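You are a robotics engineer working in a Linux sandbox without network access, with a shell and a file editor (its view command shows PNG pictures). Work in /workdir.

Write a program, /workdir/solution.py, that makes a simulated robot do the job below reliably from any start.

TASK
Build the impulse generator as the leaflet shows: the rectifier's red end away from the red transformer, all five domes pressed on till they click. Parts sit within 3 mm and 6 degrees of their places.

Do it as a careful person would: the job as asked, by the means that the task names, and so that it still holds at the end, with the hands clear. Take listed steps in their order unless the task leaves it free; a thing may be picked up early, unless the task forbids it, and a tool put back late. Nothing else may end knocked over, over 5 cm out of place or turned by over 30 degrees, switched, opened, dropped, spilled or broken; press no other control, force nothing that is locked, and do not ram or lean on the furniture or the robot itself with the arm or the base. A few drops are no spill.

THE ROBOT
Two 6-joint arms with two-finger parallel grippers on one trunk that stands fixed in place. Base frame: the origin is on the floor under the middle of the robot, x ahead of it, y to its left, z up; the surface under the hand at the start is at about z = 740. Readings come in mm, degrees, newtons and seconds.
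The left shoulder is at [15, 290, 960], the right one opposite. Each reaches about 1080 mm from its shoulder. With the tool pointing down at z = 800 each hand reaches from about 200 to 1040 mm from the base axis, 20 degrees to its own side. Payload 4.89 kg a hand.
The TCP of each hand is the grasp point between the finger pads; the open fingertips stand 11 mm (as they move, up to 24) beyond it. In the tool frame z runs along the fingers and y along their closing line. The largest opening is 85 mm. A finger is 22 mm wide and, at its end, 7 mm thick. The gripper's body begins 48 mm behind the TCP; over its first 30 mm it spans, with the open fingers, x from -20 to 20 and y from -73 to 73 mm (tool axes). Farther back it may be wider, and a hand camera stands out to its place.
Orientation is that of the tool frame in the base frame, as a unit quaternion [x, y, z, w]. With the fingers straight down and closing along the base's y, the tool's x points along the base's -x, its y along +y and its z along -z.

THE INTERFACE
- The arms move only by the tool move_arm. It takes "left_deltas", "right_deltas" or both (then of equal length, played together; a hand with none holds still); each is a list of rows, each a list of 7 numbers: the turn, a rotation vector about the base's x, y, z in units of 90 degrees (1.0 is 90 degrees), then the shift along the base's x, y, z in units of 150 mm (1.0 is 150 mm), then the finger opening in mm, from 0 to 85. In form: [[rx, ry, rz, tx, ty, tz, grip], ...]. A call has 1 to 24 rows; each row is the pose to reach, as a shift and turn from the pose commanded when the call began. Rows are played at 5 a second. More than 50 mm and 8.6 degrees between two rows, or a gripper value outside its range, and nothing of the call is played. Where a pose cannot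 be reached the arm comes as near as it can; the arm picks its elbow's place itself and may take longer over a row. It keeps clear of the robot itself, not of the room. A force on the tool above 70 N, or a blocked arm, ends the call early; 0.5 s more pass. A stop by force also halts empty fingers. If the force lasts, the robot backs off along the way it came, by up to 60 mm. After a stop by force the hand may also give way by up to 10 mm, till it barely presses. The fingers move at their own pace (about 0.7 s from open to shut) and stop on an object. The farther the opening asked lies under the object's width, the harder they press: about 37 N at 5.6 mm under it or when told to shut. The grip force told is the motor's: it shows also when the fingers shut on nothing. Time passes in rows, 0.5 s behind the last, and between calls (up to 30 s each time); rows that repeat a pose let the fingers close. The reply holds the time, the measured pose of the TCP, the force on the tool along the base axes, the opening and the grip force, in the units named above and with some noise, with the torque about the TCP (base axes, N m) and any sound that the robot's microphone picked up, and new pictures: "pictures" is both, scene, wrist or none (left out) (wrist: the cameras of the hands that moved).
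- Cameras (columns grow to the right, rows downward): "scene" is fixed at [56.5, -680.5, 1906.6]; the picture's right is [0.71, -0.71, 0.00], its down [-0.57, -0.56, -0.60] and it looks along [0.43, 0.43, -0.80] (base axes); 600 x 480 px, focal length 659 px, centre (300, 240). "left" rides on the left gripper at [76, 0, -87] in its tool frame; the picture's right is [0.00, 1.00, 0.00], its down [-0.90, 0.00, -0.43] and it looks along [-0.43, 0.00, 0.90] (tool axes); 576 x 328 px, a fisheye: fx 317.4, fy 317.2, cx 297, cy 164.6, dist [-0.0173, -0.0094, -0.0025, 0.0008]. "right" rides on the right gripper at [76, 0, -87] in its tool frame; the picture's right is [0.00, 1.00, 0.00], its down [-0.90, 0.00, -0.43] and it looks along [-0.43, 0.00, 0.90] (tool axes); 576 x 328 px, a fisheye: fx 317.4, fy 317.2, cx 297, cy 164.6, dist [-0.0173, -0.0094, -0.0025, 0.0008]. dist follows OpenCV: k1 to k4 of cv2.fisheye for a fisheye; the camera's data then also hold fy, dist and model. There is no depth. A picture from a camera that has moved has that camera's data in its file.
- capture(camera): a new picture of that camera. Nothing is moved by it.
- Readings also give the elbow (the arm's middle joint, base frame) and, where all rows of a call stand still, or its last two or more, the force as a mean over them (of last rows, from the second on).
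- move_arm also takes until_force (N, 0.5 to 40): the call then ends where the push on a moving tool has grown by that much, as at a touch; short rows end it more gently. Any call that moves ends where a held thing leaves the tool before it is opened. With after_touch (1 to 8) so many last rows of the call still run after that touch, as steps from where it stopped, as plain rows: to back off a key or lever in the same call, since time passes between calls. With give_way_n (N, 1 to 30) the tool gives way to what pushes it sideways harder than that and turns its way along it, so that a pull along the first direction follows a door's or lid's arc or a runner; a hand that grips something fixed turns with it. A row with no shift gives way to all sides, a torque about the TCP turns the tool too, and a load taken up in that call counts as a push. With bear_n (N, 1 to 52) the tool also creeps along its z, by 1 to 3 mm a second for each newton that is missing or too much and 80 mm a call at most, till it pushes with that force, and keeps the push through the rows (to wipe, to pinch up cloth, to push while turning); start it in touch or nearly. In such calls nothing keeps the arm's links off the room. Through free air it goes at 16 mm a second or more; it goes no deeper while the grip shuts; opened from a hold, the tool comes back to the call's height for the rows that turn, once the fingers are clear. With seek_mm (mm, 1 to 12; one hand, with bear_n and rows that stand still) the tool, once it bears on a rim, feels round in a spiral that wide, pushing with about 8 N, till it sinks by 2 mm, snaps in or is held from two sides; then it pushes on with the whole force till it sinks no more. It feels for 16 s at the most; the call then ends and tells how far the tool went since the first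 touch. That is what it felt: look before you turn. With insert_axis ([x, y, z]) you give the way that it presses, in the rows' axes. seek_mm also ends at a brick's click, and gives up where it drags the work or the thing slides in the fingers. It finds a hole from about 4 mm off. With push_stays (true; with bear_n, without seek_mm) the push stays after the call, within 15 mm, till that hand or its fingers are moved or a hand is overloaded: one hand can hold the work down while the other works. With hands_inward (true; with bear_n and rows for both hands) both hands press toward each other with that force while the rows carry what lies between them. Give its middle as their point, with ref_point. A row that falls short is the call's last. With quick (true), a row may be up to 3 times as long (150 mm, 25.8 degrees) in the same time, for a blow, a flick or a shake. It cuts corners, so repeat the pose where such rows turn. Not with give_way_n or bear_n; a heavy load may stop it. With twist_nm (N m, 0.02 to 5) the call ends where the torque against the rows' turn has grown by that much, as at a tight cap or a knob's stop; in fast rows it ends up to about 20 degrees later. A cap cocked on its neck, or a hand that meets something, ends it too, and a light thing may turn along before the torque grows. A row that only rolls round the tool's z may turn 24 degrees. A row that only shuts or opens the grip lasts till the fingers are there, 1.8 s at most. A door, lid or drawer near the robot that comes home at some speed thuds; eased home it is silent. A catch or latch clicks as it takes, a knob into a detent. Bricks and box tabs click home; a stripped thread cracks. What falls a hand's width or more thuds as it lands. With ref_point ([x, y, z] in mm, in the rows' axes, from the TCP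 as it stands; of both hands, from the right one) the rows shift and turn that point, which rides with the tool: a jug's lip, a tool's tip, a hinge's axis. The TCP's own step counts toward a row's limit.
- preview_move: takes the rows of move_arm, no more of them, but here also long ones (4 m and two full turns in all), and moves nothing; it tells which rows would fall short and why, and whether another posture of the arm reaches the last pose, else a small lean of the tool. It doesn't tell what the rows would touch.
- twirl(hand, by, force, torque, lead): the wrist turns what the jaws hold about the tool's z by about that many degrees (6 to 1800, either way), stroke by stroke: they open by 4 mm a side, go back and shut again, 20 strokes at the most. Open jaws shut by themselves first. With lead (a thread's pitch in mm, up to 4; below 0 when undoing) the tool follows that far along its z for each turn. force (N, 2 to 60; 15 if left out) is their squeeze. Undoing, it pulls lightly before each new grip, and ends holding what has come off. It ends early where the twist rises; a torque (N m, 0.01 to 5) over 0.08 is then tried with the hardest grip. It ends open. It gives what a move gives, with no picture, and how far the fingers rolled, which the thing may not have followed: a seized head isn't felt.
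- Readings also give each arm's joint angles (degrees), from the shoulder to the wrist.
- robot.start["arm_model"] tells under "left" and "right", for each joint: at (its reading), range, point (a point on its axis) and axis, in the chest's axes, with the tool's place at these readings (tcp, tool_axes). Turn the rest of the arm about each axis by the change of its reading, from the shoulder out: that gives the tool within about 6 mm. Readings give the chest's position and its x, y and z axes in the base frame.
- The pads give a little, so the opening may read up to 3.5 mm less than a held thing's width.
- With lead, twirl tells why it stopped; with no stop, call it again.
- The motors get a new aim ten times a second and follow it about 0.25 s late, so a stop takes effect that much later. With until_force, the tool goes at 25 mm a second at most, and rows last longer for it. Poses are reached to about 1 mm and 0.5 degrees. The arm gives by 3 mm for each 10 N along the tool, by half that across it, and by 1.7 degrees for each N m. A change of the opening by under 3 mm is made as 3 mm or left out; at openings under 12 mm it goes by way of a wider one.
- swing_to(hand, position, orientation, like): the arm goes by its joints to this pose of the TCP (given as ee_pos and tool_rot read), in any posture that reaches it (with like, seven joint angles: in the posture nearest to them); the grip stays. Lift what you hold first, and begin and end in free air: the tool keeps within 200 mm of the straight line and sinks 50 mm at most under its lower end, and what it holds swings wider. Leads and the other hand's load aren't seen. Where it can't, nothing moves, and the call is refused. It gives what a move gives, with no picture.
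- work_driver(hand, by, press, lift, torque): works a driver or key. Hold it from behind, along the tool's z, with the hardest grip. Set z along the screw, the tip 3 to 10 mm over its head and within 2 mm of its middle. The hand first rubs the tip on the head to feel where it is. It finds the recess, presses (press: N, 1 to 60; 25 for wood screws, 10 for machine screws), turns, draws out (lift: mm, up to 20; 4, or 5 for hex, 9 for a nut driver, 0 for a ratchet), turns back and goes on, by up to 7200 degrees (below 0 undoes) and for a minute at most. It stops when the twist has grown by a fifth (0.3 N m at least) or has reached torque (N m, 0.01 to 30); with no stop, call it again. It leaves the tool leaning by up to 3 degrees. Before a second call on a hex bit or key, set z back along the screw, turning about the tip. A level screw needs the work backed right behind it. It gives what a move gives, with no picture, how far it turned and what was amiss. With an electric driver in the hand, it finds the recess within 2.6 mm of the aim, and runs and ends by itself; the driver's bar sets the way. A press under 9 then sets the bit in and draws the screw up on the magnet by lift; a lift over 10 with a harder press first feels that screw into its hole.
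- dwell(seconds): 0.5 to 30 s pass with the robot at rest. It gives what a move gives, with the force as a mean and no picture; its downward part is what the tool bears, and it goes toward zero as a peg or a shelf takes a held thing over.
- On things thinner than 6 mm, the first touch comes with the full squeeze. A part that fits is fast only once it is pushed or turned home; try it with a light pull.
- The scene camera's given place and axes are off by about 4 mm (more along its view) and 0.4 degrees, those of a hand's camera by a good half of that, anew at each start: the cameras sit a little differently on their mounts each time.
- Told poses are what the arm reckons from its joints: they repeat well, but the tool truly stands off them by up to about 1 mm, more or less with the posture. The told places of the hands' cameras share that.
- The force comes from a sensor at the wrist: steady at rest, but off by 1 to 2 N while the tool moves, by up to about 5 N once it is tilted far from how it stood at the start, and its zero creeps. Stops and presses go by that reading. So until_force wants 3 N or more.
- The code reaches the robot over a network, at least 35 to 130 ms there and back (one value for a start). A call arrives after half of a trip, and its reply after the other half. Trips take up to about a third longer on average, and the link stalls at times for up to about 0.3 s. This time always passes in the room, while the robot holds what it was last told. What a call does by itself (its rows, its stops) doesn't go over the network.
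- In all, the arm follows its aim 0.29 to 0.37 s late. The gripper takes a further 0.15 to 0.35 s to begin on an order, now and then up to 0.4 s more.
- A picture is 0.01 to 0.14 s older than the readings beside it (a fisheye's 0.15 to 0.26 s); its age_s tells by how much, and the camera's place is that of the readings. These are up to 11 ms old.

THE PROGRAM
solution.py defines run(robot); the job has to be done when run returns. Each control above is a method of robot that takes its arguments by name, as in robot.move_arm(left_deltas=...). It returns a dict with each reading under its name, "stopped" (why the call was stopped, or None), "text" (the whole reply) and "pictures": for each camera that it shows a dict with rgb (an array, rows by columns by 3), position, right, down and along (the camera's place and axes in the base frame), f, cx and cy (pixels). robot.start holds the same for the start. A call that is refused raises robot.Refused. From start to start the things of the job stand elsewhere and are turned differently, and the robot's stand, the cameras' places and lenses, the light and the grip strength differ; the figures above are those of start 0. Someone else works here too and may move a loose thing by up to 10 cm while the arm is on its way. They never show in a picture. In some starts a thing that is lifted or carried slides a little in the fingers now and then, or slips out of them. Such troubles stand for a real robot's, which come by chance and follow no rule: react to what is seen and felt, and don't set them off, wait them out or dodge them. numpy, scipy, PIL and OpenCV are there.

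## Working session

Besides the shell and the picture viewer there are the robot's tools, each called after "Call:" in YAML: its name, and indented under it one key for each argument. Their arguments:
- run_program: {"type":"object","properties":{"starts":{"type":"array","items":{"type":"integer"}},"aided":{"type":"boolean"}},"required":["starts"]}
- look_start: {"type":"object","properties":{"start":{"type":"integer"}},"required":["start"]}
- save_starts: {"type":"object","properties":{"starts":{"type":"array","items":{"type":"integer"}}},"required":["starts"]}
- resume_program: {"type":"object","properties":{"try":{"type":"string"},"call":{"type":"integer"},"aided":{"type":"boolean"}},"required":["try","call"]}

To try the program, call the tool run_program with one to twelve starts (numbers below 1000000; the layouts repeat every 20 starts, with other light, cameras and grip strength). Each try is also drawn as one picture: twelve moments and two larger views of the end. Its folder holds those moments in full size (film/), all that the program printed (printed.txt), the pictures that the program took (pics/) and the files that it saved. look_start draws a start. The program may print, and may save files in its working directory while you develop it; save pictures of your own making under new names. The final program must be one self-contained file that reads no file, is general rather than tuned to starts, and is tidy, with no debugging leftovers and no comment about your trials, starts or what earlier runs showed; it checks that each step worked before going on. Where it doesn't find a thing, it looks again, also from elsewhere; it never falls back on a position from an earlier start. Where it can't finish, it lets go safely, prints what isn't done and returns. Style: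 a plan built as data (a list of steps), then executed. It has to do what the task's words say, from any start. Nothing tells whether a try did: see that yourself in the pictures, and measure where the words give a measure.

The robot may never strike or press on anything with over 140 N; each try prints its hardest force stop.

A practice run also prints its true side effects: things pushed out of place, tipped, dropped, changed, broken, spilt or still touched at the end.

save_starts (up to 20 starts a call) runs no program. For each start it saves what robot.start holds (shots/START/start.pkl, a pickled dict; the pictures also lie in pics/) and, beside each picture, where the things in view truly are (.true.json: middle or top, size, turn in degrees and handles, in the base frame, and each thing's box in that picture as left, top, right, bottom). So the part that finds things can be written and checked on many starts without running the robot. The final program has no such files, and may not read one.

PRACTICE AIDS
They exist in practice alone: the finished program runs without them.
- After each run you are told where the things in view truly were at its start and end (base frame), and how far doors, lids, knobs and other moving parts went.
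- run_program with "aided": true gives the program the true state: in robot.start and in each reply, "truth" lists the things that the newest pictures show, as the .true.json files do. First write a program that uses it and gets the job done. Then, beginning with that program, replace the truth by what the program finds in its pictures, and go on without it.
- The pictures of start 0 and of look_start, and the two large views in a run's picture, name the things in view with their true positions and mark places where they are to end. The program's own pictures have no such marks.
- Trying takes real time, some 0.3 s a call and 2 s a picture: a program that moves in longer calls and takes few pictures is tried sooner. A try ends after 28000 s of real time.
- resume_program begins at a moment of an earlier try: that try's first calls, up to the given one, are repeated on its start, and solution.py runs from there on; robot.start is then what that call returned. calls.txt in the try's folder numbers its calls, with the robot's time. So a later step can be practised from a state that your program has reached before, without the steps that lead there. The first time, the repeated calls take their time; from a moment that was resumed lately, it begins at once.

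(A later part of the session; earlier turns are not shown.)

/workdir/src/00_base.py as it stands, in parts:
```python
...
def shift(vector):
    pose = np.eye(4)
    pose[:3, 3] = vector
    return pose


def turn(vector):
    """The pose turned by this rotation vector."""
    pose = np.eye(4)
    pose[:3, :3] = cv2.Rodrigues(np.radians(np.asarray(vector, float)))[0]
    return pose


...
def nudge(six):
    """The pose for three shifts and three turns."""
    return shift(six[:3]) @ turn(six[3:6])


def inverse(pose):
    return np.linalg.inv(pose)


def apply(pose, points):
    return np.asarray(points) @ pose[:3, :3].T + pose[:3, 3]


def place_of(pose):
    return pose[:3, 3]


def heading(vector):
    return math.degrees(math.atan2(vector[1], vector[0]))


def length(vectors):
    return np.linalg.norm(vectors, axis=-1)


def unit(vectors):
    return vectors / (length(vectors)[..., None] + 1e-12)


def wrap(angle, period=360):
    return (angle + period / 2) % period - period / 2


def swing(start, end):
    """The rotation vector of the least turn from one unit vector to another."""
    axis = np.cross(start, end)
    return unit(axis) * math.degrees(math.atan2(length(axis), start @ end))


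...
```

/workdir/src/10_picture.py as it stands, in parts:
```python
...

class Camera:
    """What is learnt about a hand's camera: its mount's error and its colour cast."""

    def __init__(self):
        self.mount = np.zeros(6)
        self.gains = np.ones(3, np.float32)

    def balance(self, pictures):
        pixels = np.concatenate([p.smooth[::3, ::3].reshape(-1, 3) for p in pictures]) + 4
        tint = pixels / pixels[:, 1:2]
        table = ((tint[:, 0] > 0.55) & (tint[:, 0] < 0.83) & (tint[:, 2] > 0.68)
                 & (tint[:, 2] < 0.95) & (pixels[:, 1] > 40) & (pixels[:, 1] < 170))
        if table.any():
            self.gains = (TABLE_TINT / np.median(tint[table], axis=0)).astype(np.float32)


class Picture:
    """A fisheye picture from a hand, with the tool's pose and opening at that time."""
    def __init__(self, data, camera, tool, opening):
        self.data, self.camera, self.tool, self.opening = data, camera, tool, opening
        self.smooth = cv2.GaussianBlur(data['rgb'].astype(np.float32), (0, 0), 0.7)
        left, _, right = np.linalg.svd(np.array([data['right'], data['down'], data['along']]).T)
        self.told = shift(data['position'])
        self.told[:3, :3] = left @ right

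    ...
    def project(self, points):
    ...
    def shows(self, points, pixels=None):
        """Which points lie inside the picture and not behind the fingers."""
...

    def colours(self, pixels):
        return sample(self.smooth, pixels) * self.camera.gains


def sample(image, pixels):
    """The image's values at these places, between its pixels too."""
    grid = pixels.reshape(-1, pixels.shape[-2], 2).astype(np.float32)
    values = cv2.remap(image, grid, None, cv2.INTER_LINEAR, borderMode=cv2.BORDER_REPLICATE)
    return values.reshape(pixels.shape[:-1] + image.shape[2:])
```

Call:
run_program:
  starts: [4,12,13,14,15,16,17,18,19]
  aided: true

```text
start 4: the program ran to its end; ended at 190 s after 121 calls; force stops 0; side effects: none; picture: runs/008_start4/film.png
truly, at the start (base frame, mm): support insulator middle [812.0, 6.0, 787.0], turned -128.0 degrees; blue capacitor middle [672.0, 390.0, 787.0], turned 129.0 degrees; tail resistor middle [556.0, 209.0, 787.0], turned 38.0 degrees; yellow capacitor middle [576.0, 24.0, 787.0], turned 146.0 degrees; connecting cup middle [558.0, -54.0, 757.0], turned 99.0 degrees; connecting cup middle [542.0, 120.0, 757.0], turned -143.0 degrees; connecting cup middle [779.0, 223.0, 757.0], turned -13.0 degrees; connecting cup middle [563.0, 321.0, 757.0], turned 96.0 degrees; connecting cup middle [667.0, 248.0, 757.0], turned -36.0 degrees; rectifier stick middle [718.0, -160.0, 749.0], turned -8.0 degrees; green resistor middle [663.0, -326.0, 749.0], turned 178.0 degrees; spark gap tube middle [794.0, -246.0, 766.0], turned -90.0 degrees; orange resistor middle [692.0, -45.0, 763.0], turned 78.0 degrees; corona dome middle [803.0, -350.0, 752.0], turned -140.0 degrees; corona dome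 middle [572.0, -196.0, 752.0], turned 110.0 degrees; corona dome middle [531.0, -295.0, 752.0], turned -161.0 degrees
truly, at the end (base frame, mm): support insulator middle [812.0, 6.0, 787.0], turned -128.0 degrees; blue capacitor middle [672.0, 390.0, 787.0], turned 129.0 degrees; tail resistor middle [556.0, 209.0, 787.0], turned 38.0 degrees; yellow capacitor middle [576.0, 24.0, 787.0], turned 146.0 degrees; connecting cup middle [558.0, -54.0, 757.0], turned 99.0 degrees; connecting cup middle [542.0, 120.0, 757.0], turned -143.0 degrees; connecting cup middle [779.0, 223.0, 757.0], turned -13.0 degrees; connecting cup middle [563.0, 321.0, 757.0], turned 96.0 degrees; connecting cup middle [667.0, 248.0, 757.0], turned -36.0 degrees; rectifier stick middle [718.0, -160.0, 749.0], turned -8.0 degrees; green resistor middle [663.0, -326.0, 749.0], turned 178.0 degrees; spark gap tube middle [794.0, -246.0, 766.0], turned -90.0 degrees; orange resistor middle [692.0, -45.0, 763.0], turned 78.0 degrees; corona dome middle [803.0, -350.0, 752.0], turned -140.0 degrees; corona dome middle [572.0, -196.0, 752.0], turned 110.0 degrees; corona dome middle [531.0, -295.0, 752.0], turned -161.0 degrees
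real 231.86875748634338 36

start 12: the program ran to its end; ended at 171 s after 116 calls; force stops 0; side effects: none; picture: runs/008_start12/film.png
truly, at the start (base frame, mm): support insulator middle [783.0, 51.0, 787.0], turned 34.0 degrees; blue capacitor middle [755.0, 259.0, 787.0], turned 171.0 degrees; tail resistor middle [833.0, 298.0, 787.0], turned 64.0 degrees; yellow capacitor middle [616.0, 388.0, 787.0], turned -178.0 degrees; connecting cup middle [590.0, 274.0, 757.0], turned -96.0 degrees; connecting cup middle [499.0, 245.0, 757.0], turned -12.0 degrees; connecting cup middle [683.0, 240.0, 757.0], turned -130.0 degrees; connecting cup middle [463.0, 9.0, 757.0], turned -44.0 degrees; connecting cup middle [512.0, 141.0, 757.0], turned -172.0 degrees; rectifier stick middle [568.0, -279.0, 749.0], turned -91.0 degrees; green resistor middle [601.0, -170.0, 749.0], turned -174.0 degrees; spark gap tube middle [664.0, -68.0, 763.0], turned 61.0 degrees; orange resistor middle [640.0, 21.0, 765.0], turned 179.0 degrees; corona dome middle [579.0, -374.0, 752.0], turned 132.0 degrees; corona dome middle [735.0, -342.0, 752.0], turned -108.0 degrees; corona dome middle [443.0, -146.0, 752.0], turned -46.0 degrees
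truly, at the end (base frame, mm): support insulator middle [783.0, 51.0, 787.0], turned 34.0 degrees; blue capacitor middle [755.0, 259.0, 787.0], turned 171.0 degrees; tail resistor middle [833.0, 298.0, 787.0], turned 64.0 degrees; yellow capacitor middle [616.0, 388.0, 787.0], turned -178.0 degrees; connecting cup middle [590.0, 274.0, 757.0], turned -96.0 degrees; connecting cup middle [499.0, 245.0, 757.0], turned -12.0 degrees; connecting cup middle [683.0, 240.0, 757.0], turned -130.0 degrees; connecting cup middle [463.0, 9.0, 757.0], turned -44.0 degrees; connecting cup middle [512.0, 141.0, 757.0], turned -172.0 degrees; rectifier stick middle [568.0, -279.0, 749.0], turned -91.0 degrees; green resistor middle [601.0, -170.0, 749.0], turned -174.0 degrees; spark gap tube middle [664.0, -68.0, 763.0], turned 61.0 degrees; orange resistor middle [640.0, 21.0, 765.0], turned 179.0 degrees; corona dome middle [579.0, -374.0, 752.0], turned 132.0 degrees; corona dome middle [735.0, -342.0, 752.0], turned -108.0 degrees; corona dome middle [443.0, -146.0, 752.0], turned -46.0 degrees
real 214.6843318939209 35

start 13: the program ran to its end; ended at 181 s after 120 calls; force stops 0; side effects: none; picture: runs/008_start13/film.png
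truly, at the start (base frame, mm): support insulator middle [639.0, 284.0, 787.0], turned -94.0 degrees; blue capacitor middle [462.0, 263.0, 787.0], turned 46.0 degrees; tail resistor middle [805.0, 270.0, 787.0], turned 77.0 degrees; yellow capacitor middle [713.0, -27.0, 787.0], turned -81.0 degrees; connecting cup middle [551.0, 277.0, 757.0], turned 20.0 degrees; connecting cup middle [498.0, 88.0, 757.0], turned 159.0 degrees; connecting cup middle [437.0, -100.0, 757.0], turned 87.0 degrees; connecting cup middle [713.0, 203.0, 757.0], turned -41.0 degrees; connecting cup middle [606.0, 178.0, 757.0], turned 136.0 degrees; rectifier stick middle [466.0, -195.0, 753.0], turned -11.0 degrees; green resistor middle [517.0, -362.0, 753.0], turned 22.0 degrees; spark gap tube middle [704.0, -205.0, 758.0], turned -175.0 degrees; orange resistor middle [593.0, -460.0, 749.0], turned 3.0 degrees; corona dome middle [642.0, -523.0, 752.0], turned 146.0 degrees; corona dome middle [420.0, -275.0, 752.0], turned 89.0 degrees; corona dome middle [902.0, -431.0, 752.0], turned 50.0 degrees
truly, at the end (base frame, mm): support insulator middle [639.0, 284.0, 787.0], turned -94.0 degrees; blue capacitor middle [462.0, 263.0, 787.0], turned 46.0 degrees; tail resistor middle [805.0, 270.0, 787.0], turned 77.0 degrees; yellow capacitor middle [713.0, -27.0, 787.0], turned -81.0 degrees; connecting cup middle [551.0, 277.0, 757.0], turned 20.0 degrees; connecting cup middle [498.0, 88.0, 757.0], turned 159.0 degrees; connecting cup middle [437.0, -100.0, 757.0], turned 87.0 degrees; connecting cup middle [713.0, 203.0, 757.0], turned -41.0 degrees; connecting cup middle [606.0, 178.0, 757.0], turned 136.0 degrees; rectifier stick middle [466.0, -195.0, 753.0], turned -11.0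 degrees; green resistor middle [517.0, -362.0, 753.0], turned 22.0 degrees; spark gap tube middle [704.0, -205.0, 758.0], turned -175.0 degrees; orange resistor middle [593.0, -460.0, 749.0], turned 3.0 degrees; corona dome middle [642.0, -523.0, 752.0], turned 146.0 degrees; corona dome middle [420.0, -275.0, 752.0], turned 89.0 degrees; corona dome middle [902.0, -431.0, 752.0], turned 50.0 degrees
real 230.86189365386963 36

start 14: the program ran to its end; ended at 183 s after 120 calls; force stops 0; side effects: none; picture: runs/008_start14/film.png
truly, at the start (base frame, mm): support insulator middle [824.0, 133.0, 787.0], turned -92.0 degrees; blue capacitor middle [825.0, 474.0, 787.0], turned 13.0 degrees; tail resistor middle [892.0, 354.0, 787.0], turned -107.0 degrees; yellow capacitor middle [770.0, 279.0, 787.0], turned 14.0 degrees; connecting cup middle [551.0, 26.0, 757.0], turned -114.0 degrees; connecting cup middle [550.0, 259.0, 757.0], turned 34.0 degrees; connecting cup middle [807.0, 374.0, 757.0], turned -141.0 degrees; connecting cup middle [683.0, 264.0, 757.0], turned 170.0 degrees; connecting cup middle [554.0, 117.0, 757.0], turned -140.0 degrees; rectifier stick middle [532.0, -334.0, 749.0], turned -55.0 degrees; green resistor middle [674.0, -33.0, 763.0], turned -87.0 degrees; spark gap tube middle [703.0, 49.0, 763.0], turned 110.0 degrees; orange resistor middle [561.0, -167.0, 749.0], turned 1.0 degrees; corona dome middle [716.0, -295.0, 752.0], turned 150.0 degrees; corona dome middle [933.0, -314.0, 752.0], turned -73.0 degrees; corona dome middle [616.0, -335.0, 752.0], turned -112.0 degrees
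truly, at the end (base frame, mm): support insulator middle [824.0, 133.0, 787.0], turned -92.0 degrees; blue capacitor middle [825.0, 474.0, 787.0], turned 13.0 degrees; tail resistor middle [892.0, 354.0, 787.0], turned -107.0 degrees; yellow capacitor middle [770.0, 279.0, 787.0], turned 14.0 degrees; connecting cup middle [551.0, 26.0, 757.0], turned -114.0 degrees; connecting cup middle [550.0, 259.0, 757.0], turned 34.0 degrees; connecting cup middle [807.0, 374.0, 757.0], turned -141.0 degrees; connecting cup middle [683.0, 264.0, 757.0], turned 170.0 degrees; connecting cup middle [554.0, 117.0, 757.0], turned -140.0 degrees; rectifier stick middle [532.0, -334.0, 749.0], turned -55.0 degrees; green resistor middle [674.0, -33.0, 763.0], turned -87.0 degrees; spark gap tube middle [703.0, 49.0, 763.0], turned 110.0 degrees; orange resistor middle [561.0, -167.0, 749.0], turned 1.0 degrees; corona dome middle [716.0, -295.0, 752.0], turned 150.0 degrees; corona dome middle [933.0, -314.0, 752.0], turned -73.0 degrees; corona dome middle [616.0, -335.0, 752.0], turned -112.0 degrees
real 230.8691442012787 36

start 15: the program ran to its end; ended at 170 s after 116 calls; force stops 0; side effects: none; picture: runs/008_start15/film.png
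truly, at the start (base frame, mm): support insulator middle [888.0, 219.0, 787.0], turned 77.0 degrees; blue capacitor middle [870.0, 326.0, 787.0], turned 123.0 degrees; tail resistor middle [794.0, 143.0, 787.0], turned -30.0 degrees; yellow capacitor middle [573.0, 140.0, 787.0], turned 87.0 degrees; connecting cup middle [604.0, 205.0, 757.0], turned 171.0 degrees; connecting cup middle [526.0, -42.0, 757.0], turned 91.0 degrees; connecting cup middle [537.0, -107.0, 757.0], turned 154.0 degrees; connecting cup middle [694.0, 124.0, 757.0], turned -91.0 degrees; connecting cup middle [541.0, 328.0, 757.0], turned -89.0 degrees; rectifier stick middle [572.0, -211.0, 753.0], turned -33.0 degrees; green resistor middle [683.0, -100.0, 763.0], turned 70.0 degrees; spark gap tube middle [601.0, -281.0, 749.0], turned 61.0 degrees; orange resistor middle [878.0, -402.0, 749.0], turned 100.0 degrees; corona dome middle [530.0, -400.0, 752.0], turned -85.0 degrees; corona dome middle [756.0, -458.0, 752.0], turned -3.0 degrees; corona dome middle [523.0, -473.0, 752.0], turned 75.0 degrees
truly, at the end (base frame, mm): support insulator middle [888.0, 219.0, 787.0], turned 77.0 degrees; blue capacitor middle [870.0, 326.0, 787.0], turned 123.0 degrees; tail resistor middle [794.0, 143.0, 787.0], turned -30.0 degrees; yellow capacitor middle [573.0, 140.0, 787.0], turned 87.0 degrees; connecting cup middle [604.0, 205.0, 757.0], turned 171.0 degrees; connecting cup middle [526.0, -42.0, 757.0], turned 91.0 degrees; connecting cup middle [537.0, -107.0, 757.0], turned 154.0 degrees; connecting cup middle [694.0, 124.0, 757.0], turned -91.0 degrees; connecting cup middle [541.0, 328.0, 757.0], turned -89.0 degrees; rectifier stick middle [572.0, -211.0, 753.0], turned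 -33.0 degrees; green resistor middle [683.0, -100.0, 763.0], turned 70.0 degrees; spark gap tube middle [601.0, -281.0, 749.0], turned 61.0 degrees; orange resistor middle [878.0, -402.0, 749.0], turned 100.0 degrees; corona dome middle [530.0, -400.0, 752.0], turned -85.0 degrees; corona dome middle [756.0, -458.0, 752.0], turned -3.0 degrees; corona dome middle [523.0, -473.0, 752.0], turned 75.0 degrees
real 209.4913468360901 35

start 16: the program ran to its end; ended at 180 s after 120 calls; force stops 0; side effects: none; picture: runs/008_start16/film.png
truly, at the start (base frame, mm): support insulator middle [587.0, 403.0, 787.0], turned -161.0 degrees; blue capacitor middle [479.0, 310.0, 787.0], turned 133.0 degrees; tail resistor middle [679.0, 292.0, 787.0], turned 153.0 degrees; yellow capacitor middle [643.0, 215.0, 787.0], turned -120.0 degrees; connecting cup middle [464.0, 233.0, 757.0], turned -1.0 degrees; connecting cup middle [674.0, 409.0, 757.0], turned 66.0 degrees; connecting cup middle [732.0, 18.0, 757.0], turned -37.0 degrees; connecting cup middle [440.0, 431.0, 757.0], turned 130.0 degrees; connecting cup middle [456.0, 155.0, 757.0], turned -168.0 degrees; rectifier stick middle [428.0, -251.0, 749.0], turned 72.0 degrees; green resistor middle [431.0, 0.0, 749.0], turned -162.0 degrees; spark gap tube middle [629.0, -135.0, 763.0], turned -25.0 degrees; orange resistor middle [424.0, -74.0, 749.0], turned 146.0 degrees; corona dome middle [752.0, -350.0, 752.0], turned 24.0 degrees; corona dome middle [668.0, -351.0, 752.0], turned 128.0 degrees; corona dome middle [547.0, -379.0, 752.0], turned -121.0 degrees
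truly, at the end (base frame, mm): support insulator middle [587.0, 403.0, 787.0], turned -161.0 degrees; blue capacitor middle [479.0, 310.0, 787.0], turned 133.0 degrees; tail resistor middle [679.0, 292.0, 787.0], turned 153.0 degrees; yellow capacitor middle [643.0, 215.0, 787.0], turned -120.0 degrees; connecting cup middle [464.0, 233.0, 757.0], turned -1.0 degrees; connecting cup middle [674.0, 409.0, 757.0], turned 66.0 degrees; connecting cup middle [732.0, 18.0, 757.0], turned -37.0 degrees; connecting cup middle [440.0, 431.0, 757.0], turned 130.0 degrees; connecting cup middle [456.0, 155.0, 757.0], turned -168.0 degrees; rectifier stick middle [428.0, -251.0, 749.0], turned 72.0 degrees; green resistor middle [431.0, 0.0, 749.0], turned -162.0 degrees; spark gap tube middle [629.0, -135.0, 763.0], turned -25.0 degrees; orange resistor middle [424.0, -74.0, 749.0], turned 146.0 degrees; corona dome middle [752.0, -350.0, 752.0], turned 24.0 degrees; corona dome middle [668.0, -351.0, 752.0], turned 128.0 degrees; corona dome middle [547.0, -379.0, 752.0], turned -121.0 degrees
real 220.6100091934204 36

start 17: the program ran to its end; ended at 167 s after 108 calls; force stops 0; side effects: none; picture: runs/008_start17/film.png
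truly, at the start (base frame, mm): support insulator middle [538.0, 75.0, 787.0], turned -65.0 degrees; blue capacitor middle [928.0, 373.0, 787.0], turned 3.0 degrees; tail resistor middle [520.0, 363.0, 787.0], turned -151.0 degrees; yellow capacitor middle [620.0, 194.0, 787.0], turned 8.0 degrees; connecting cup middle [833.0, 268.0, 757.0], turned -116.0 degrees; connecting cup middle [535.0, 187.0, 757.0], turned 61.0 degrees; connecting cup middle [642.0, 296.0, 757.0], turned -149.0 degrees; connecting cup middle [733.0, 292.0, 757.0], turned -22.0 degrees; connecting cup middle [690.0, 372.0, 757.0], turned -18.0 degrees; rectifier stick middle [585.0, -79.0, 758.0], turned -26.0 degrees; green resistor middle [509.0, -190.0, 749.0], turned 107.0 degrees; spark gap tube middle [763.0, -77.0, 763.0], turned -178.0 degrees; orange resistor middle [894.0, -288.0, 749.0], turned -163.0 degrees; corona dome middle [808.0, -396.0, 752.0], turned -35.0 degrees; corona dome middle [543.0, -354.0, 752.0], turned -81.0 degrees; corona dome middle [622.0, -424.0, 752.0], turned 76.0 degrees
truly, at the end (base frame, mm): support insulator middle [538.0, 75.0, 787.0], turned -65.0 degrees; blue capacitor middle [928.0, 373.0, 787.0], turned 3.0 degrees; tail resistor middle [520.0, 363.0, 787.0], turned -151.0 degrees; yellow capacitor middle [620.0, 194.0, 787.0], turned 8.0 degrees; connecting cup middle [833.0, 268.0, 757.0], turned -116.0 degrees; connecting cup middle [535.0, 187.0, 757.0], turned 61.0 degrees; connecting cup middle [642.0, 296.0, 757.0], turned -149.0 degrees; connecting cup middle [733.0, 292.0, 757.0], turned -22.0 degrees; connecting cup middle [690.0, 372.0, 757.0], turned -18.0 degrees; rectifier stick middle [585.0, -79.0, 758.0], turned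 -26.0 degrees; green resistor middle [509.0, -190.0, 749.0], turned 107.0 degrees; spark gap tube middle [763.0, -77.0, 763.0], turned -178.0 degrees; orange resistor middle [894.0, -288.0, 749.0], turned -163.0 degrees; corona dome middle [808.0, -396.0, 752.0], turned -35.0 degrees; corona dome middle [543.0, -354.0, 752.0], turned -81.0 degrees; corona dome middle [622.0, -424.0, 752.0], turned 76.0 degrees
real 213.10590481758118 33

start 18: the program ran to its end; ended at 183 s after 120 calls; force stops 0; side effects: none; picture: runs/008_start18/film.png
truly, at the start (base frame, mm): support insulator middle [753.0, 386.0, 787.0], turned -131.0 degrees; blue capacitor middle [383.0, 402.0, 787.0], turned 29.0 degrees; tail resistor middle [588.0, 340.0, 787.0], turned 52.0 degrees; yellow capacitor middle [675.0, 338.0, 787.0], turned -100.0 degrees; connecting cup middle [453.0, 268.0, 757.0], turned 154.0 degrees; connecting cup middle [476.0, 387.0, 757.0], turned -30.0 degrees; connecting cup middle [462.0, 183.0, 757.0], turned 28.0 degrees; connecting cup middle [373.0, 78.0, 757.0], turned -113.0 degrees; connecting cup middle [392.0, 153.0, 757.0], turned -100.0 degrees; rectifier stick middle [532.0, 98.0, 763.0], turned -134.0 degrees; green resistor middle [521.0, -23.0, 763.0], turned 84.0 degrees; spark gap tube middle [417.0, -14.0, 749.0], turned 80.0 degrees; orange resistor middle [735.0, -306.0, 749.0], turned 18.0 degrees; corona dome middle [374.0, -123.0, 752.0], turned -116.0 degrees; corona dome middle [828.0, -264.0, 752.0], turned 88.0 degrees; corona dome middle [490.0, -360.0, 752.0], turned 138.0 degrees
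truly, at the end (base frame, mm): support insulator middle [753.0, 386.0, 787.0], turned -131.0 degrees; blue capacitor middle [383.0, 402.0, 787.0], turned 29.0 degrees; tail resistor middle [588.0, 340.0, 787.0], turned 52.0 degrees; yellow capacitor middle [675.0, 338.0, 787.0], turned -100.0 degrees; connecting cup middle [453.0, 268.0, 757.0], turned 154.0 degrees; connecting cup middle [476.0, 387.0, 757.0], turned -30.0 degrees; connecting cup middle [462.0, 183.0, 757.0], turned 28.0 degrees; connecting cup middle [373.0, 78.0, 757.0], turned -113.0 degrees; connecting cup middle [392.0, 153.0, 757.0], turned -100.0 degrees; rectifier stick middle [532.0, 98.0, 763.0], turned -134.0 degrees; green resistor middle [521.0, -23.0, 763.0], turned 84.0 degrees; spark gap tube middle [417.0, -14.0, 749.0], turned 80.0 degrees; orange resistor middle [735.0, -306.0, 749.0], turned 18.0 degrees; corona dome middle [374.0, -123.0, 752.0], turned -116.0 degrees; corona dome middle [828.0, -264.0, 752.0], turned 88.0 degrees; corona dome middle [490.0, -360.0, 752.0], turned 138.0 degrees
real 234.48427510261536 36

start 19: the program ran to its end; ended at 149 s after 100 calls; force stops 0; side effects: none; picture: runs/008_start19/film.png
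truly, at the start (base frame, mm): support insulator middle [790.0, 198.0, 787.0], turned -53.0 degrees; blue capacitor middle [1003.0, 303.0, 787.0], turned 119.0 degrees; tail resistor middle [583.0, 210.0, 787.0], turned -133.0 degrees; yellow capacitor middle [874.0, 192.0, 787.0], turned 140.0 degrees; connecting cup middle [646.0, 333.0, 757.0], turned 88.0 degrees; connecting cup middle [698.0, 171.0, 757.0], turned 153.0 degrees; connecting cup middle [962.0, 185.0, 757.0], turned -86.0 degrees; connecting cup middle [596.0, -26.0, 757.0], turned -163.0 degrees; connecting cup middle [845.0, 301.0, 757.0], turned 135.0 degrees; rectifier stick middle [796.0, 1.0, 763.0], turned 9.0 degrees; green resistor middle [865.0, -116.0, 749.0], turned 79.0 degrees; spark gap tube middle [699.0, -222.0, 749.0], turned -3.0 degrees; orange resistor middle [571.0, -100.0, 749.0], turned 171.0 degrees; corona dome middle [905.0, -404.0, 752.0], turned -18.0 degrees; corona dome middle [736.0, -398.0, 752.0], turned 95.0 degrees; corona dome middle [660.0, -423.0, 752.0], turned 27.0 degrees
truly, at the end (base frame, mm): support insulator middle [790.0, 198.0, 787.0], turned -53.0 degrees; blue capacitor middle [1003.0, 303.0, 787.0], turned 119.0 degrees; tail resistor middle [583.0, 210.0, 787.0], turned -133.0 degrees; yellow capacitor middle [874.0, 192.0, 787.0], turned 140.0 degrees; connecting cup middle [646.0, 333.0, 757.0], turned 88.0 degrees; connecting cup middle [698.0, 171.0, 757.0], turned 153.0 degrees; connecting cup middle [962.0, 185.0, 757.0], turned -86.0 degrees; connecting cup middle [596.0, -26.0, 757.0], turned -163.0 degrees; connecting cup middle [845.0, 301.0, 757.0], turned 135.0 degrees; rectifier stick middle [796.0, 1.0, 763.0], turned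 9.0 degrees; green resistor middle [865.0, -116.0, 749.0], turned 79.0 degrees; spark gap tube middle [699.0, -222.0, 749.0], turned -3.0 degrees; orange resistor middle [571.0, -100.0, 749.0], turned 171.0 degrees; corona dome middle [905.0, -404.0, 752.0], turned -18.0 degrees; corona dome middle [736.0, -398.0, 752.0], turned 95.0 degrees; corona dome middle [660.0, -423.0, 752.0], turned 27.0 degrees
real 185.73234844207764 31
```

```bash
cd /workdir; cat > src/20_shapes.py <<'E'

# ------------------------------------------------------------------ the kit

def ring(radius, height, spacing=1.6):
    """Points on a circle about the z axis, each with its direction, as rows of six."""
    count = 4 * math.ceil(math.pi * radius / spacing / 2)
    angles = (np.arange(count) + 0.5) * 2 * math.pi / count
    cos, sin = np.cos(angles), np.sin(angles)
    return np.column_stack([radius * cos, radius * sin, height + 0 * cos, -sin, cos, 0 * cos])


def line(start, end, spacing=1.6, margin=0.0):
    start, end = np.array(start, float), np.array(end, float)
    way, span = unit(end - start), length(end - start) - 2 * margin
    count = math.ceil(span / spacing)
    steps = margin + (np.arange(count) + 0.5) * span / count
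    return np.column_stack([start + steps[:, None] * way, np.tile(way, (count, 1))])


def moved(curve, pose):
    return np.column_stack([apply(pose, curve[:, :3]), curve[:, 3:] @ pose[:3, :3].T])


def fourfold(*curves):
    return np.vstack([moved(curve, turn(Z * 90 * k)) for curve in curves for k in range(4)])


def stud(half, foot, top, spacing=0.6):
    return fourfold(line((half, -half, top), (half, half, top), spacing, 0.7),
                    line((half, -half, foot), (half, half, foot), spacing, 0.7),
                    line((half, half, foot), (half, half, top), spacing, 0.7))


class Shape:
    """A turned part. Its outline runs from the foot's middle to the top's as (r, z, paint)."""

    def __init__(self, outline, creases, square=None, slots=None):
        self.outline = np.array([point[:2] for point in outline], float)
        self.paints = [point[2] for point in outline[1:]]
        self.square, self.slots = square, slots
        self.radius = self.outline[:, 0].max()
        self.foot, self.top = self.outline[:, 1].min(), self.outline[:, 1].max()
        curves = [ring(*crease) for crease in creases]
        if square:
            curves.append(stud(*square))
            self.top = square[2]
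        if slots:
            half, floor, rim, inner = slots
            near, far = (math.sqrt(r * r - half * half) for r in (inner, self.radius))
            curves = [curve[~self.in_slot(curve[:, :3], 0.5)] for curve in curves]
            for side in (-half, half):
                curves.append(fourfold(line((near, side, rim), (far, side, rim), 0.4, 0.5),
                                       line((near, side, floor), (near, side, rim), 1.2, 1),
                                       line((far, side, floor), (far, side, rim), 1.2, 1)))
        self.creases = np.vstack(curves)
        self.section = np.zeros((int(4 * (self.top - self.foot)) + 9, int(4 * self.radius) + 9),
                                np.uint8)
        cv2.fillPoly(self.section, [np.rint(4 * (self.outline - (0, self.foot - 1))).astype(int)], 1)
        self.section = cv2.erode(self.section, np.ones((5, 5), np.uint8))
        self.rims = []
        for start, end, paint in zip(self.outline, self.outline[1:], self.paints):
            piece = line((*start, 0), (*end, 0))
            self.rims += [(r, z, dz, -dr, paint) for r, z, _, dr, dz, _ in piece]

    def in_slot(self, points, margin=0.0):
        half, floor, _, inner = self.slots
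        across = np.abs(points[..., :2])
        return ((across.min(-1) < half + margin) & (across.max(-1) > inner / 2)
                & (points[..., 2] > floor - margin))

    def contains(self, points):
        rows = np.clip(np.rint(4 * (points[..., 2] - self.foot + 1)), 0, len(self.section) - 1)
        columns = np.minimum(np.rint(4 * length(points[..., :2])), self.section.shape[1] - 1)
        solid = self.section[rows.astype(int), columns.astype(int)] > 0
        if self.slots:
            solid &= ~self.in_slot(points, 0.4)
        if self.square:
            half, foot, top = self.square
            solid |= ((np.abs(points[..., :2]).max(-1) < half - 0.3)
                      & (points[..., 2] > foot - 1) & (points[..., 2] < top - 0.3))
        return solid

    def unhidden(self, points, eye):
        steps = np.geomspace(1, 90, 36)[:, None, None]
        return ~self.contains(points + steps * unit(eye - points)).any(0)

    def edges(self, eye):
        """The creases and the contour as seen from the eye, all in the part's own frame."""
        r, z, out, up = np.array([rim[:4] for rim in self.rims if rim[2] > 0.1]).T
        cos = (r - up * (eye[2] - z) / out) / (length(eye[:2]) + 1e-6)
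        r, z, out, up, cos = (v[np.abs(cos) < 1] for v in (r, z, out, up, cos))
        curves = [self.creases]
        for sign in (-1, 1):
            angle = math.atan2(eye[1], eye[0]) + sign * np.arccos(cos)
            points = np.column_stack([r * np.cos(angle), r * np.sin(angle), z])
            normals = np.column_stack([out * np.cos(angle), out * np.sin(angle), up])
            contour = np.column_stack([points, unit(np.cross(normals, eye - points))])
            curves.append(contour[~self.in_slot(points)] if self.slots else contour)
        curves = np.vstack(curves)
        return curves[self.unhidden(curves[:, :3], eye)]

    @cached_property
    def skin(self):
        """Points on the surface, their normals and their paints."""
        points, normals, paints = [], [], []
        for r, z, out, up, paint in self.rims[::2]:
            around = ring(max(r, 0.1), z, 3.5)[:, :3]
            if self.slots:
                around = around[~self.in_slot(around)]
            points.append(around)
            normals.append(out * unit(around * (1, 1, 0)) + up * Z)
            paints += [paint] * len(around)
        return np.vstack(points), np.vstack(normals), np.array(paints)

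    def patches(self, eye):
        """The surface points that face the eye, and their paints."""
        points, normals, paints = self.skin
        facing = (normals * unit(eye - points)).sum(1) > 0.35
        facing[facing] = self.unhidden(points[facing], eye)
        return points[facing], paints[facing]


def arc(radius, middle, half_height, angles, paint):
    return [(radius * math.cos(math.radians(a)), middle + half_height * math.sin(math.radians(a)),
             paint) for a in angles]


def column_shape(paint, radius):
    outline = [(0, 0, ''), (20, 0, 'metal'), (20, 18, 'metal'), (radius, 18, 'metal'),
               (radius, 76, paint), (17, 76, 'metal'), (17, 84, 'metal'), (0, 84, 'grey')]
    return Shape(outline, [(20, 0), (20, 18), (17, 76), (17, 84)], square=(4.8, 84, 94))


def stick_shape(*bands):
    """A stick along z; the bands give the paint up to each height of its barrel."""
    ball = arc(4.5, 41.5, 4.5, range(-55, 91, 18), 'metal')
    tail = [(r, -z, paint) for r, z, paint in ball[::-1]]
    barrel = [(9, z, paint) for z, paint in bands]
    outline = tail + [(2.6, -28, 'metal'), (9, -28, 'metal')] + barrel + [(2.6, 28, 'metal')] + ball
    return Shape(outline, [(9, -28)] + [(9, z) for z, _ in bands])


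class DomeShape(Shape):
    """A smooth cap on a short cylinder: its contour is that of an ellipsoid."""

    def __init__(self, radius=21, skirt=9, top=24):
        self.axes = np.array([radius, radius, top - skirt], float)
        self.middle = skirt * Z
        super().__init__([(0, 0, ''), (radius, 0, 'grey'), (radius, skirt, 'metal')]
                         + arc(radius, skirt, top - skirt, (15, 30), 'metal')
                         + arc(radius, skirt, top - skirt, (45, 60, 75, 90), 'grey'), [(radius, 0)])

    def edges(self, eye):
        toward = (eye - self.middle) / self.axes
        near = 1 / length(toward)
        contour = moved(ring(math.sqrt(1 - near * near), near, 0.06), turn(swing(Z, unit(toward))))
        contour = contour * np.tile(self.axes, 2) + np.r_[self.middle, 0, 0, 0]
        contour[:, 3:] = unit(contour[:, 3:])
        rest = super().edges(eye)
        return np.vstack([contour[contour[:, 2] > self.middle[2]],
                          rest[rest[:, 2] < self.middle[2]]])


SHAPES = {
    'support insulator': column_shape('brown', 18),
    'blue capacitor': column_shape('blue', 18),
    'tail resistor': column_shape('grey', 13),
    'yellow capacitor': column_shape('yellow', 18),
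    'connecting cup': Shape([(0, 0, ''), (21, 0, 'grey'), (21, 26, 'metal'), (18, 26, 'grey'),
                             (18, 13, 'metal'), (3, 13, 'grey'), (3, 32.5, 'brass'),
                             (1.8, 34, 'brass'), (0, 34, 'brass')],
                            [(21, 26), (18, 26)], slots=(4.6, 13, 26, 18)),
    'rectifier stick': stick_shape((-21, 'metal'), (10, 'black'), (28, 'red')),
    'green resistor': stick_shape((-21, 'metal'), (21, 'green'), (28, 'metal')),
    'spark gap tube': stick_shape((-21, 'metal'), (21, 'glass'), (28, 'metal')),
    'orange resistor': stick_shape((-21, 'metal'), (21, 'orange'), (28, 'metal')),
    'corona dome': DomeShape(),
}

# The plate's frame lies in the middle of its top face.
PLATE_HALF, PLATE_THICK = np.array([95.0, 150.0]), 14.0
POSTS = {'red': (50, 105), 'brown': (50, 0), 'blue': (50, -105),
         'white': (-55, -105), 'yellow': (-55, 0)}
TRACKS = [('red', 'brown'), ('brown', 'blue'), ('blue', 'white'), ('white', 'yellow')]


def post(colour, height=0.0):
    return np.array([*POSTS[colour], height], float)


class PlateShape:
    """The base plate's rim, coloured rings and copper tracks."""

    def __init__(self):
        corners = [(*(PLATE_HALF * signs), 0) for signs in ((1, 1), (-1, 1), (-1, -1), (1, -1))]
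        self.rim = np.vstack([line(corners[k - 1], corners[k], 6, 4) for k in range(4)])
        marks = [moved(ring(33, 0.3, 2.5), shift(post(colour))) for colour in list(POSTS)[1:]]
        for first, second in TRACKS:
            side = 4.5 * np.cross(Z, unit(post(second) - post(first)))
            marks += [line(post(first, 0.2) + sign * side, post(second, 0.2) + sign * side, 2.5, 36)
                      for sign in (-1, 1)]
        self.marks = np.vstack(marks)
        self.towers = {'red': (32, 90)}     # what stands on a post: its radius and height

    def edges(self, eye):
        outward = np.cross(self.rim[:, 3:], Z)
        curves = np.vstack([self.marks, self.rim[((eye - self.rim[:, :3]) * outward).sum(1) < 0]])
        rays = eye - curves[:, :3]
        free = np.ones(len(curves), bool)
        for colour, (radius, height) in self.towers.items():
            offset = (post(colour) - curves[:, :3])[:, :2]
            share = (offset * rays[:, :2]).sum(1) / (length(rays[:, :2]) ** 2 + 1e-6)
            share = np.clip(share, 0, height / eye[2])
            free &= length(offset - share[:, None] * rays[:, :2]) > radius + 2
        return curves[free]

E
cat > src/30_fit.py <<'E'

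# ------------------------------------------------------------------ fitting a shape to pictures

def edges_in(picture, shape, pose):
    """The shape's edges that the picture can show, in the shape's frame."""
    curves = shape.edges(apply(inverse(pose), place_of(picture.pose)))
    return curves[picture.shows(apply(pose, curves[:, :3]))]


def outline_in(picture, curves, pose):
    """The curves' pixels and their normals in the picture."""
    pixels = picture.project(apply(pose, curves[:, :3]))
    along = unit(picture.project(apply(pose, curves[:, :3] + 0.1 * curves[:, 3:])) - pixels)
    return pixels, along[:, ::-1] * (-1, 1)


def edge_scores(shape, pose, pictures, offsets=np.zeros((1, 3))):
    """For each shift of the pose, how well the pictures' edges run along the shape's (-1 to 1)."""
    total, count = np.zeros(len(offsets)), 0
    for picture in pictures:
        curves = edges_in(picture, shape, pose)
        if len(curves):
            x, y = outline_in(picture, curves, pose)[1].T
            pixels = picture.project(apply(pose, curves[:, :3]) + offsets[:, None])
            grain = sample(picture.grain, pixels)
            total += grain[..., 0] @ (x * x - y * y) + grain[..., 1] @ (2 * x * y)
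            count += len(curves)
    return total / max(count, 1)


def grid(reach, step, axes=(X, Y)):
    steps = np.arange(-reach, reach + step / 2, step)
    return np.array(list(itertools.product(steps, repeat=len(axes)))) @ np.array(axes)


def best_pose(shape, poses, pictures, offsets):
    """The best of these poses, each tried with all the shifts, and its score."""
    scores = np.array([edge_scores(shape, pose, pictures, offsets) for pose in poses])
    which, offset = np.unravel_index(scores.argmax(), scores.shape)
    return shift(offsets[offset]) @ poses[which], scores.max()


def find_edges(picture, pixels, normals, reach):
    """Seeks an edge across each point; gives where it lies and how much to trust it."""
    steps = np.arange(-reach - 1, reach + 1.01, 0.25)
    colours = picture.colours(pixels[:, None] + steps[:, None] * normals[:, None])
    slope, steps = length(colours[:, 4:] - colours[:, :-4]), steps[2:-2]
    before, here, after = slope[:, :-2], slope[:, 1:-1], slope[:, 2:]
    merit = (here >= before) * (here > after) * here * np.exp(-0.5 * (steps[1:-1] / reach) ** 2)
    rows, peak = np.arange(len(pixels)), merit.argmax(1)
    before, here, after = before[rows, peak], here[rows, peak], after[rows, peak]
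    offset = steps[1:-1][peak] + 0.125 * (before - after) / np.minimum(before - 2 * here + after, -1e-6)
    trust = (merit[rows, peak] > 0) * here ** 2 / (here ** 2 + 10.0 ** 2)
    return pixels + np.clip(offset, -reach - 1, reach + 1)[:, None] * normals, trust


def refine(shape, pose, pictures, give, frame=None, reaches=(3, 2, 1.5, 1.5), cameras=()):
    """Draws the shape's edges onto those of the pictures.

    give holds how far the pose may be off: three shifts and three turns in the frame's axes
    (the shape's own by default). The mounts of the given cameras are corrected along with it.
    """
    frame = pose if frame is None else frame
    give = np.r_[give, np.tile((2, 2, 2, 0.3, 0.3, 0.3), len(cameras))]
    values = np.concatenate([np.zeros(6), *(camera.mount for camera in cameras)])
    free, rest = np.flatnonzero(give), inverse(frame) @ pose

    def posed(trial):
        for camera, mount in zip(cameras, trial[6:].reshape(-1, 6)):
            camera.mount = mount
        return frame @ nudge(trial) @ rest

    def misses(trial, matches):
        now = posed(trial)
        return np.concatenate([((picture.project(apply(now, points)) - found) * normals).sum(1)
                               for picture, points, found, normals, _ in matches])

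    for reach in reaches:
        now, matches = posed(values), []
        for picture in pictures:
            curves = edges_in(picture, shape, now)
            if len(curves):
                pixels, normals = outline_in(picture, curves, now)
                found, trust = find_edges(picture, pixels, normals, reach)
                matches.append((picture, curves[:, :3], found, normals, trust))
        if not matches:
            break
        trust = np.concatenate([match[4] for match in matches])
        miss = misses(values, matches)
        slopes = np.column_stack([misses(values + 0.01 * np.eye(len(values))[k], matches) - miss
                                  for k in free]) / 0.01
        step, stiffness = np.zeros(len(free)), give[free] ** -2.0
        for width in np.geomspace(reach, max(reach / 4, 0.45), 6):
            weights = trust / (1 + ((miss + slopes @ step) / width) ** 2)
            step = -np.linalg.solve(slopes.T @ (weights[:, None] * slopes) + np.diag(stiffness),
                                    slopes.T @ (weights * miss) + stiffness * values[free])
        values[free] += step
    return posed(values)

E
python3 - <<'E'
s=open('src/10_picture.py').read()
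s=s.replace('''    def colours(self, pixels):
        return sample(self.smooth, pixels) * self.camera.gains
''','''    def colours(self, pixels):
        return sample(self.smooth, pixels) * self.camera.gains

    @cached_property
    def grain(self):
        """At each pixel, the edge's direction (its angle doubled), whatever its contrast."""
        dx, dy = (cv2.Sobel(self.smooth, -1, k, 1 - k, scale=1 / 8) for k in (1, 0))
        xx, xy, yy = (dx * dx).sum(2), (dx * dy).sum(2), (dy * dy).sum(2)
        return np.dstack([xx - yy, 2 * xy]) / (xx + yy + 6.0 ** 2)[..., None]

    def paint(self, name):
        """For each pixel, how well it fits this paint (0 to 1)."""
        if name not in self.paints:
            hue, saturation, value = cv2.split(self.hsv)
            (hue_from, hue_to), (pale, deep), (dark, bright) = PAINTS[name]
            middle, half = (hue_from + hue_to) / 2, (hue_to - hue_from) / 2
            inside = [(half - np.abs(wrap(hue - middle))) / 6 if half < 180 else 1 + 0 * hue,
                      (saturation - pale) / 0.07, (deep - saturation) / 0.07,
                      (value - dark) / 16, (bright - value) / 16]
            self.paints[name] = np.clip(np.min(inside, axis=0) + 0.5, 0, 1)
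        return self.paints[name]

    @cached_property
    def hsv(self):
        return cv2.cvtColor(self.smooth * self.camera.gains + 4, cv2.COLOR_RGB2HSV)
''').replace('''        self.smooth = cv2''','''        self.paints = {}
        self.smooth = cv2''').replace('''

class Camera:''','''PAINTS = {                                  # ranges of hue, saturation and value
    'table': ((125, 175), (0.2, 0.5), (12, 300)),
    'grey': ((0, 360), (-1, 0.17), (45, 300)),
    'black': ((0, 360), (-1, 0.25), (-9, 90)),
    'yellow': ((36, 64), (0.5, 2), (45, 300)),
    'brass': ((30, 62), (0.25, 2), (45, 300)),
    'blue': ((195, 240), (0.4, 2), (25, 300)),
    'red': ((-20, 10), (0.5, 2), (35, 300)),
    'brown': ((-25, 25), (0.2, 0.75), (15, 170)),
    'orange': ((10, 31), (0.55, 2), (60, 300)),
    'green': ((115, 150), (0.48, 2), (35, 300)),
    'wood': ((24, 42), (0.35, 0.75), (35, 300)),
}


class Camera:''',1)
open('src/10_picture.py','w').write(s)
E
cat > src/40_find.py <<'E'

# ------------------------------------------------------------------ finding things

CELL = 3.0
AREA = np.array([[240.0, -700.0], [1110.0, 630.0]])     # where things may stand
TABLE_GUESS = 740.0


class Overview:
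    """Several pictures laid onto level planes and averaged, paint by paint."""

    def __init__(self, pictures, table):
        self.pictures, self.table, self.layers, self.maps = pictures, table, {}, {}
        steps = [np.arange(low, high, CELL) for low, high in AREA.T]
        self.places = np.stack(np.meshgrid(*steps, indexing='ij'), -1)

    def layer(self, height):
        """For each picture: the cells that it shows at this height, their pixels and weights."""
        if height not in self.layers:
            points = np.dstack([self.places, np.full(self.places.shape[:2], self.table + height)])
            self.layers[height] = []
            for picture in self.pictures:
                rays = place_of(picture.pose) - points
                steep = rays[..., 2] / length(rays)
                cells = steep > 0.68
                pixels = picture.project(points[cells])
                shown = picture.shows(points[cells], pixels)
                cells[cells] = shown
                grid_pixels = np.zeros(self.places.shape, np.float32)
                grid_pixels[cells] = pixels[shown]
                self.layers[height].append((grid_pixels, (cells * steep ** 2).astype(np.float32)))
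        return self.layers[height]

    def map(self, paint, height):
        if (paint, height) not in self.maps:
            layer = self.layer(height)
            total = sum(sample(picture.paint(paint), pixels) * weight
                        for picture, (pixels, weight) in zip(self.pictures, layer))
            self.maps[paint, height] = total / (sum(weight for _, weight in layer) + 1e-3)
        return self.maps[paint, height]

    def mean(self, paint, height, spots, yaw=0.0):
        """For each cell, the paint's share at these spots around it."""
        cells = np.rint(apply(turn(Z * yaw), spots)[:, :2] / CELL).astype(int)
        reach = np.abs(cells).max()
        kernel = np.zeros((2 * reach + 1,) * 2, np.float32)
        np.add.at(kernel, tuple((cells + reach).T), 1 / len(cells))
        return cv2.filter2D(self.map(paint, height), -1, kernel, borderType=cv2.BORDER_CONSTANT)

    def peaks(self, scorer, yaws, count, apart=30.0):
        """The best places and yaws by the scorer, as poses on the table with their scores."""
        scores = np.array([scorer(yaw) for yaw in yaws])
        best, found = scores.max(0), []
        for _ in range(count):
            cell = np.unravel_index(best.argmax(), best.shape)
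            yaw = yaws[scores[(slice(None), *cell)].argmax()]
            found.append((shift((*self.places[cell], self.table)) @ turn(Z * yaw), best[cell]))
            best[length(self.places - self.places[cell]) < apart] = -np.inf
        return found


def patch(half_x, half_y, middle=(0, 0), step=CELL):
    spots = itertools.product(np.arange(-half_x, half_x + 0.1, step),
                              np.arange(-half_y, half_y + 0.1, step), [0])
    return np.array(list(spots)) + (*middle, 0)


def circle(radius, middle=(0, 0)):
    return ring(radius, 0, CELL)[:, :3] + (*middle, 0)


def disc(radius, middle=(0, 0)):
    spots = patch(radius, radius)
    return spots[length(spots) <= radius] + (*middle, 0)


def spot_plate(view):
    def scorer(yaw):
        rings = sum(view.mean(colour, 14, circle(28.5, POSTS[colour]), yaw)
                    for colour in ('yellow', 'blue', 'brown'))
        return (rings + view.mean('grey', 14, patch(90, 144, step=9), yaw)
                + view.mean('red', 14, disc(27, POSTS['red']), yaw)) / 5

    pose, score = view.peaks(scorer, np.arange(-180, 180, 4), 1)[0]
    return shift(Z * PLATE_THICK) @ pose if score > 0.4 else None

E
cat > dev/common.py <<'E'
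import sys,glob,pickle,os,time,types
import numpy as np, cv2
src=''.join(open(f).read() for f in sorted(glob.glob('/workdir/src/*.py')))
open('/workdir/dev/sol.py','w').write(src)
sys.path.insert(0,'/workdir/dev')
from sol import *
def load(s,calib=True):
    f=[x for x in glob.glob(f'/workdir/runs/00[678]_start{s}/data.pkl')][0]
    d=pickle.load(open(f,'rb')); cams={k:Camera() for k in('left','right')}
    for e in d['log']: e['pic']=Picture(e['data'],cams[e['side']],e['tool'],e['opening'])
    for k,c in cams.items(): c.balance([e['pic'] for e in d['log'] if e['side']==k and e['tag']=='survey'])
    d['cams']=cams; d['survey']=[e['pic'] for e in d['log'] if e['tag']=='survey']
    if calib:
        c=pickle.load(open('/workdir/dev/calib.pkl','rb'))[s]
        d['plate']=c['plate']
        for k in cams: cams[k].mount=c[k]
    return d
def true_pose(t):
    c=np.array(t['centre'],float)
    if t['size'][0]>90:
        return shift(c)@turn(Z*t['yaw'])@turn(Y*90)
    return shift((c[0],c[1],740))@turn(Z*t['yaw'])
def crop(pic,shape,pose,half=60,sc=3,text='',ctr=None):
    u0=pic.project(apply(pose,[0,0,(shape.top+shape.foot)/2]) if ctr is None else ctr); M=np.array([[sc,0,sc*(half-u0[0])],[0,sc,sc*(half-u0[1])]])
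    im=cv2.warpAffine(np.ascontiguousarray(pic.data['rgb'][...,::-1]),M,(int(2*half*sc),)*2,flags=cv2.INTER_CUBIC)
    for u in pic.project(apply(pose,edges_in(pic,shape,pose)[:,:3])):
        q=np.round((u-u0+half)*sc).astype(int)
        if 0<=q.min() and q.max()<len(im): im[q[1],q[0]]=(255,0,255)
    cv2.putText(im,text,(3,12),0,.42,(0,255,255),1); return im
def sheet(ims,cols,name='/workdir/pics/m.png'):
    ims=list(ims)
    while len(ims)%cols: ims.append(ims[0]*0)
    cv2.imwrite(name,np.vstack([np.hstack(ims[i:i+cols]) for i in range(0,len(ims),cols)]))
E
cat > dev/t_plate.py <<'E'
from common import *
out={}; ims=[]
for s in range(20):
    d=load(s,False); t0=time.process_time(); v=Overview(d['survey'],740); p=spot_plate(v); t1=time.process_time()
    pics=[e['pic'] for e in d['log']]; P=PlateShape()
    p=refine(P,p,d['survey'],(5,5,1,0,0,3),reaches=(6,4,3))
    p=refine(P,p,pics,(5,5,1,0,0,3),reaches=(6,4,3,2,1.5,1.5),cameras=list(d['cams'].values()))
    out[s]=dict(plate=p,**{k:c.mount for k,c in d['cams'].items()})
    print(s,place_of(p).round(1),round(heading(p[:3,0]),1),edge_scores(P,p,pics).round(2),out[s]['left'].round(2),out[s]['right'].round(2),round(t1-t0,1),round(time.process_time()-t1,1))
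pickle.dump(out,open('dev/calib.pkl','wb'))
E
python3 dev/t_plate.py
```

```text
0 [694.7 -90.6 754.6] 0.0 [0.83] [-0.15 -2.37 -1.72 -0.07 -0.14 -0.17] [-1.93  3.15  4.52  0.02  0.27  0.18] 4.0 1.1
1 [ 694.7 -139.5  753.8] 0.0 [0.85] [ 0.97 -2.04 -3.2  -0.04  0.14  0.1 ] [-1.57  1.23  0.08  0.03  0.02 -0.4 ] 3.9 1.0
2 [595.3 -89.9 754.8] -0.0 [0.84] [-0.   -1.14 -1.86 -0.12 -0.01  0.29] [-0.57  1.84 -2.88  0.11 -0.02 -0.01] 3.9 1.0
3 [ 544.3 -139.7  755.6] 0.0 [0.84] [-1.43 -0.84 -2.27 -0.17  0.33 -0.28] [-0.84 -0.04 -4.37 -0.3  -0.07 -0.25] 3.7 1.0
4 [695.5  10.  754.5] 0.0 [0.87] [ 1.85 -0.2  -2.3  -0.33 -0.14  0.1 ] [ 1.79  1.96  1.93 -0.04  0.22  0.  ] 3.6 1.1
5 [545.  -90.  755.8] -0.0 [0.86] [ 2.11  0.6   1.1   0.16 -0.02 -0.02] [ 1.98 -0.1  -0.29 -0.24  0.01  0.04] 3.8 1.0
6 [645.9   9.9 754.7] 0.0 [0.87] [ 1.45  1.21 -2.67  0.03  0.17 -0.09] [-0.12  2.   -3.34 -0.12 -0.07  0.05] 3.9 1.1
7 [595.6  59.7 755.6] 0.0 [0.91] [-0.59  1.9  -3.08  0.18  0.41 -0.02] [-0.1   2.96 -1.02  0.01  0.14 -0.05] 3.6 1.0
8 [ 595.1 -140.   755.6] 0.1 [0.83] [ 1.8   1.2   0.59 -0.03 -0.17 -0.19] [-2.31  2.31 -0.55 -0.45 -0.04 -0.11] 3.7 1.0
9 [ 645.  -140.5  753.8] 0.0 [0.84] [-0.14  0.18  1.11 -0.26  0.3   0.11] [-1.86  1.13 -0.13 -0.17  0.13 -0.06] 3.6 0.9
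10 [544.8   9.9 757.4] -0.0 [0.86] [ 0.47  0.89  2.68  0.1   0.03 -0.09] [ 0.95  3.6  -1.16 -0.09  0.05 -0.47] 3.7 1.1
11 [645.5  59.3 754.6] -0.0 [0.84] [ 1.59  0.61 -0.2   0.06 -0.09  0.04] [-2.22  1.74  1.07 -0.11  0.35 -0.17] 3.6 1.0
12 [644.6   9.5 756.4] -0.1 [0.79] [ 1.58 -0.54 -6.02 -0.06  0.09 -0.06] [-0.35  0.99  2.05 -0.07 -0.09 -0.29] 3.6 1.1
13 [ 594.4 -140.5  755.5] -0.0 [0.86] [ 0.28 -1.15  3.81  0.06  0.26  0.34] [ 1.08  3.05  0.58 -0.02 -0.03  0.23] 3.6 0.9
14 [694.4  59.5 754.8] -0.0 [0.83] [ 0.34 -2.18 -4.34  0.05  0.06  0.05] [ 0.99  1.19 -2.   -0.26  0.01  0.09] 3.6 1.0
15 [695.1 -90.5 755.3] 0.0 [0.9] [-0.08  0.37  3.92 -0.04  0.01 -0.03] [-1.96  3.76 -0.6   0.13 -0.09  0.09] 3.6 1.0
16 [594.6  10.5 757.4] -0.0 [0.88] [ 0.74 -0.91  1.2   0.15 -0.   -0.02] [ 0.71  0.69  2.63  0.08 -0.11 -0.23] 3.7 1.0
17 [694.8 -40.4 755.1] -0.0 [0.86] [ 1.12  0.91  1.11 -0.02 -0.1  -0.18] [-1.97  2.18 -1.72 -0.25  0.04 -0.1 ] 3.6 1.0
18 [545.4   9.9 756. ] -0.0 [0.88] [ 0.38 -0.66 -2.    0.25  0.08  0.15] [-1.4   1.83 -1.67 -0.07  0.13  0.06] 3.6 1.0
19 [745.4 -40.4 756.5] -0.0 [0.85] [ 1.48  0.58  0.29 -0.05 -0.05 -0.19] [-0.18  0.82  0.8   0.16 -0.09  0.22] 3.5 0.9
```

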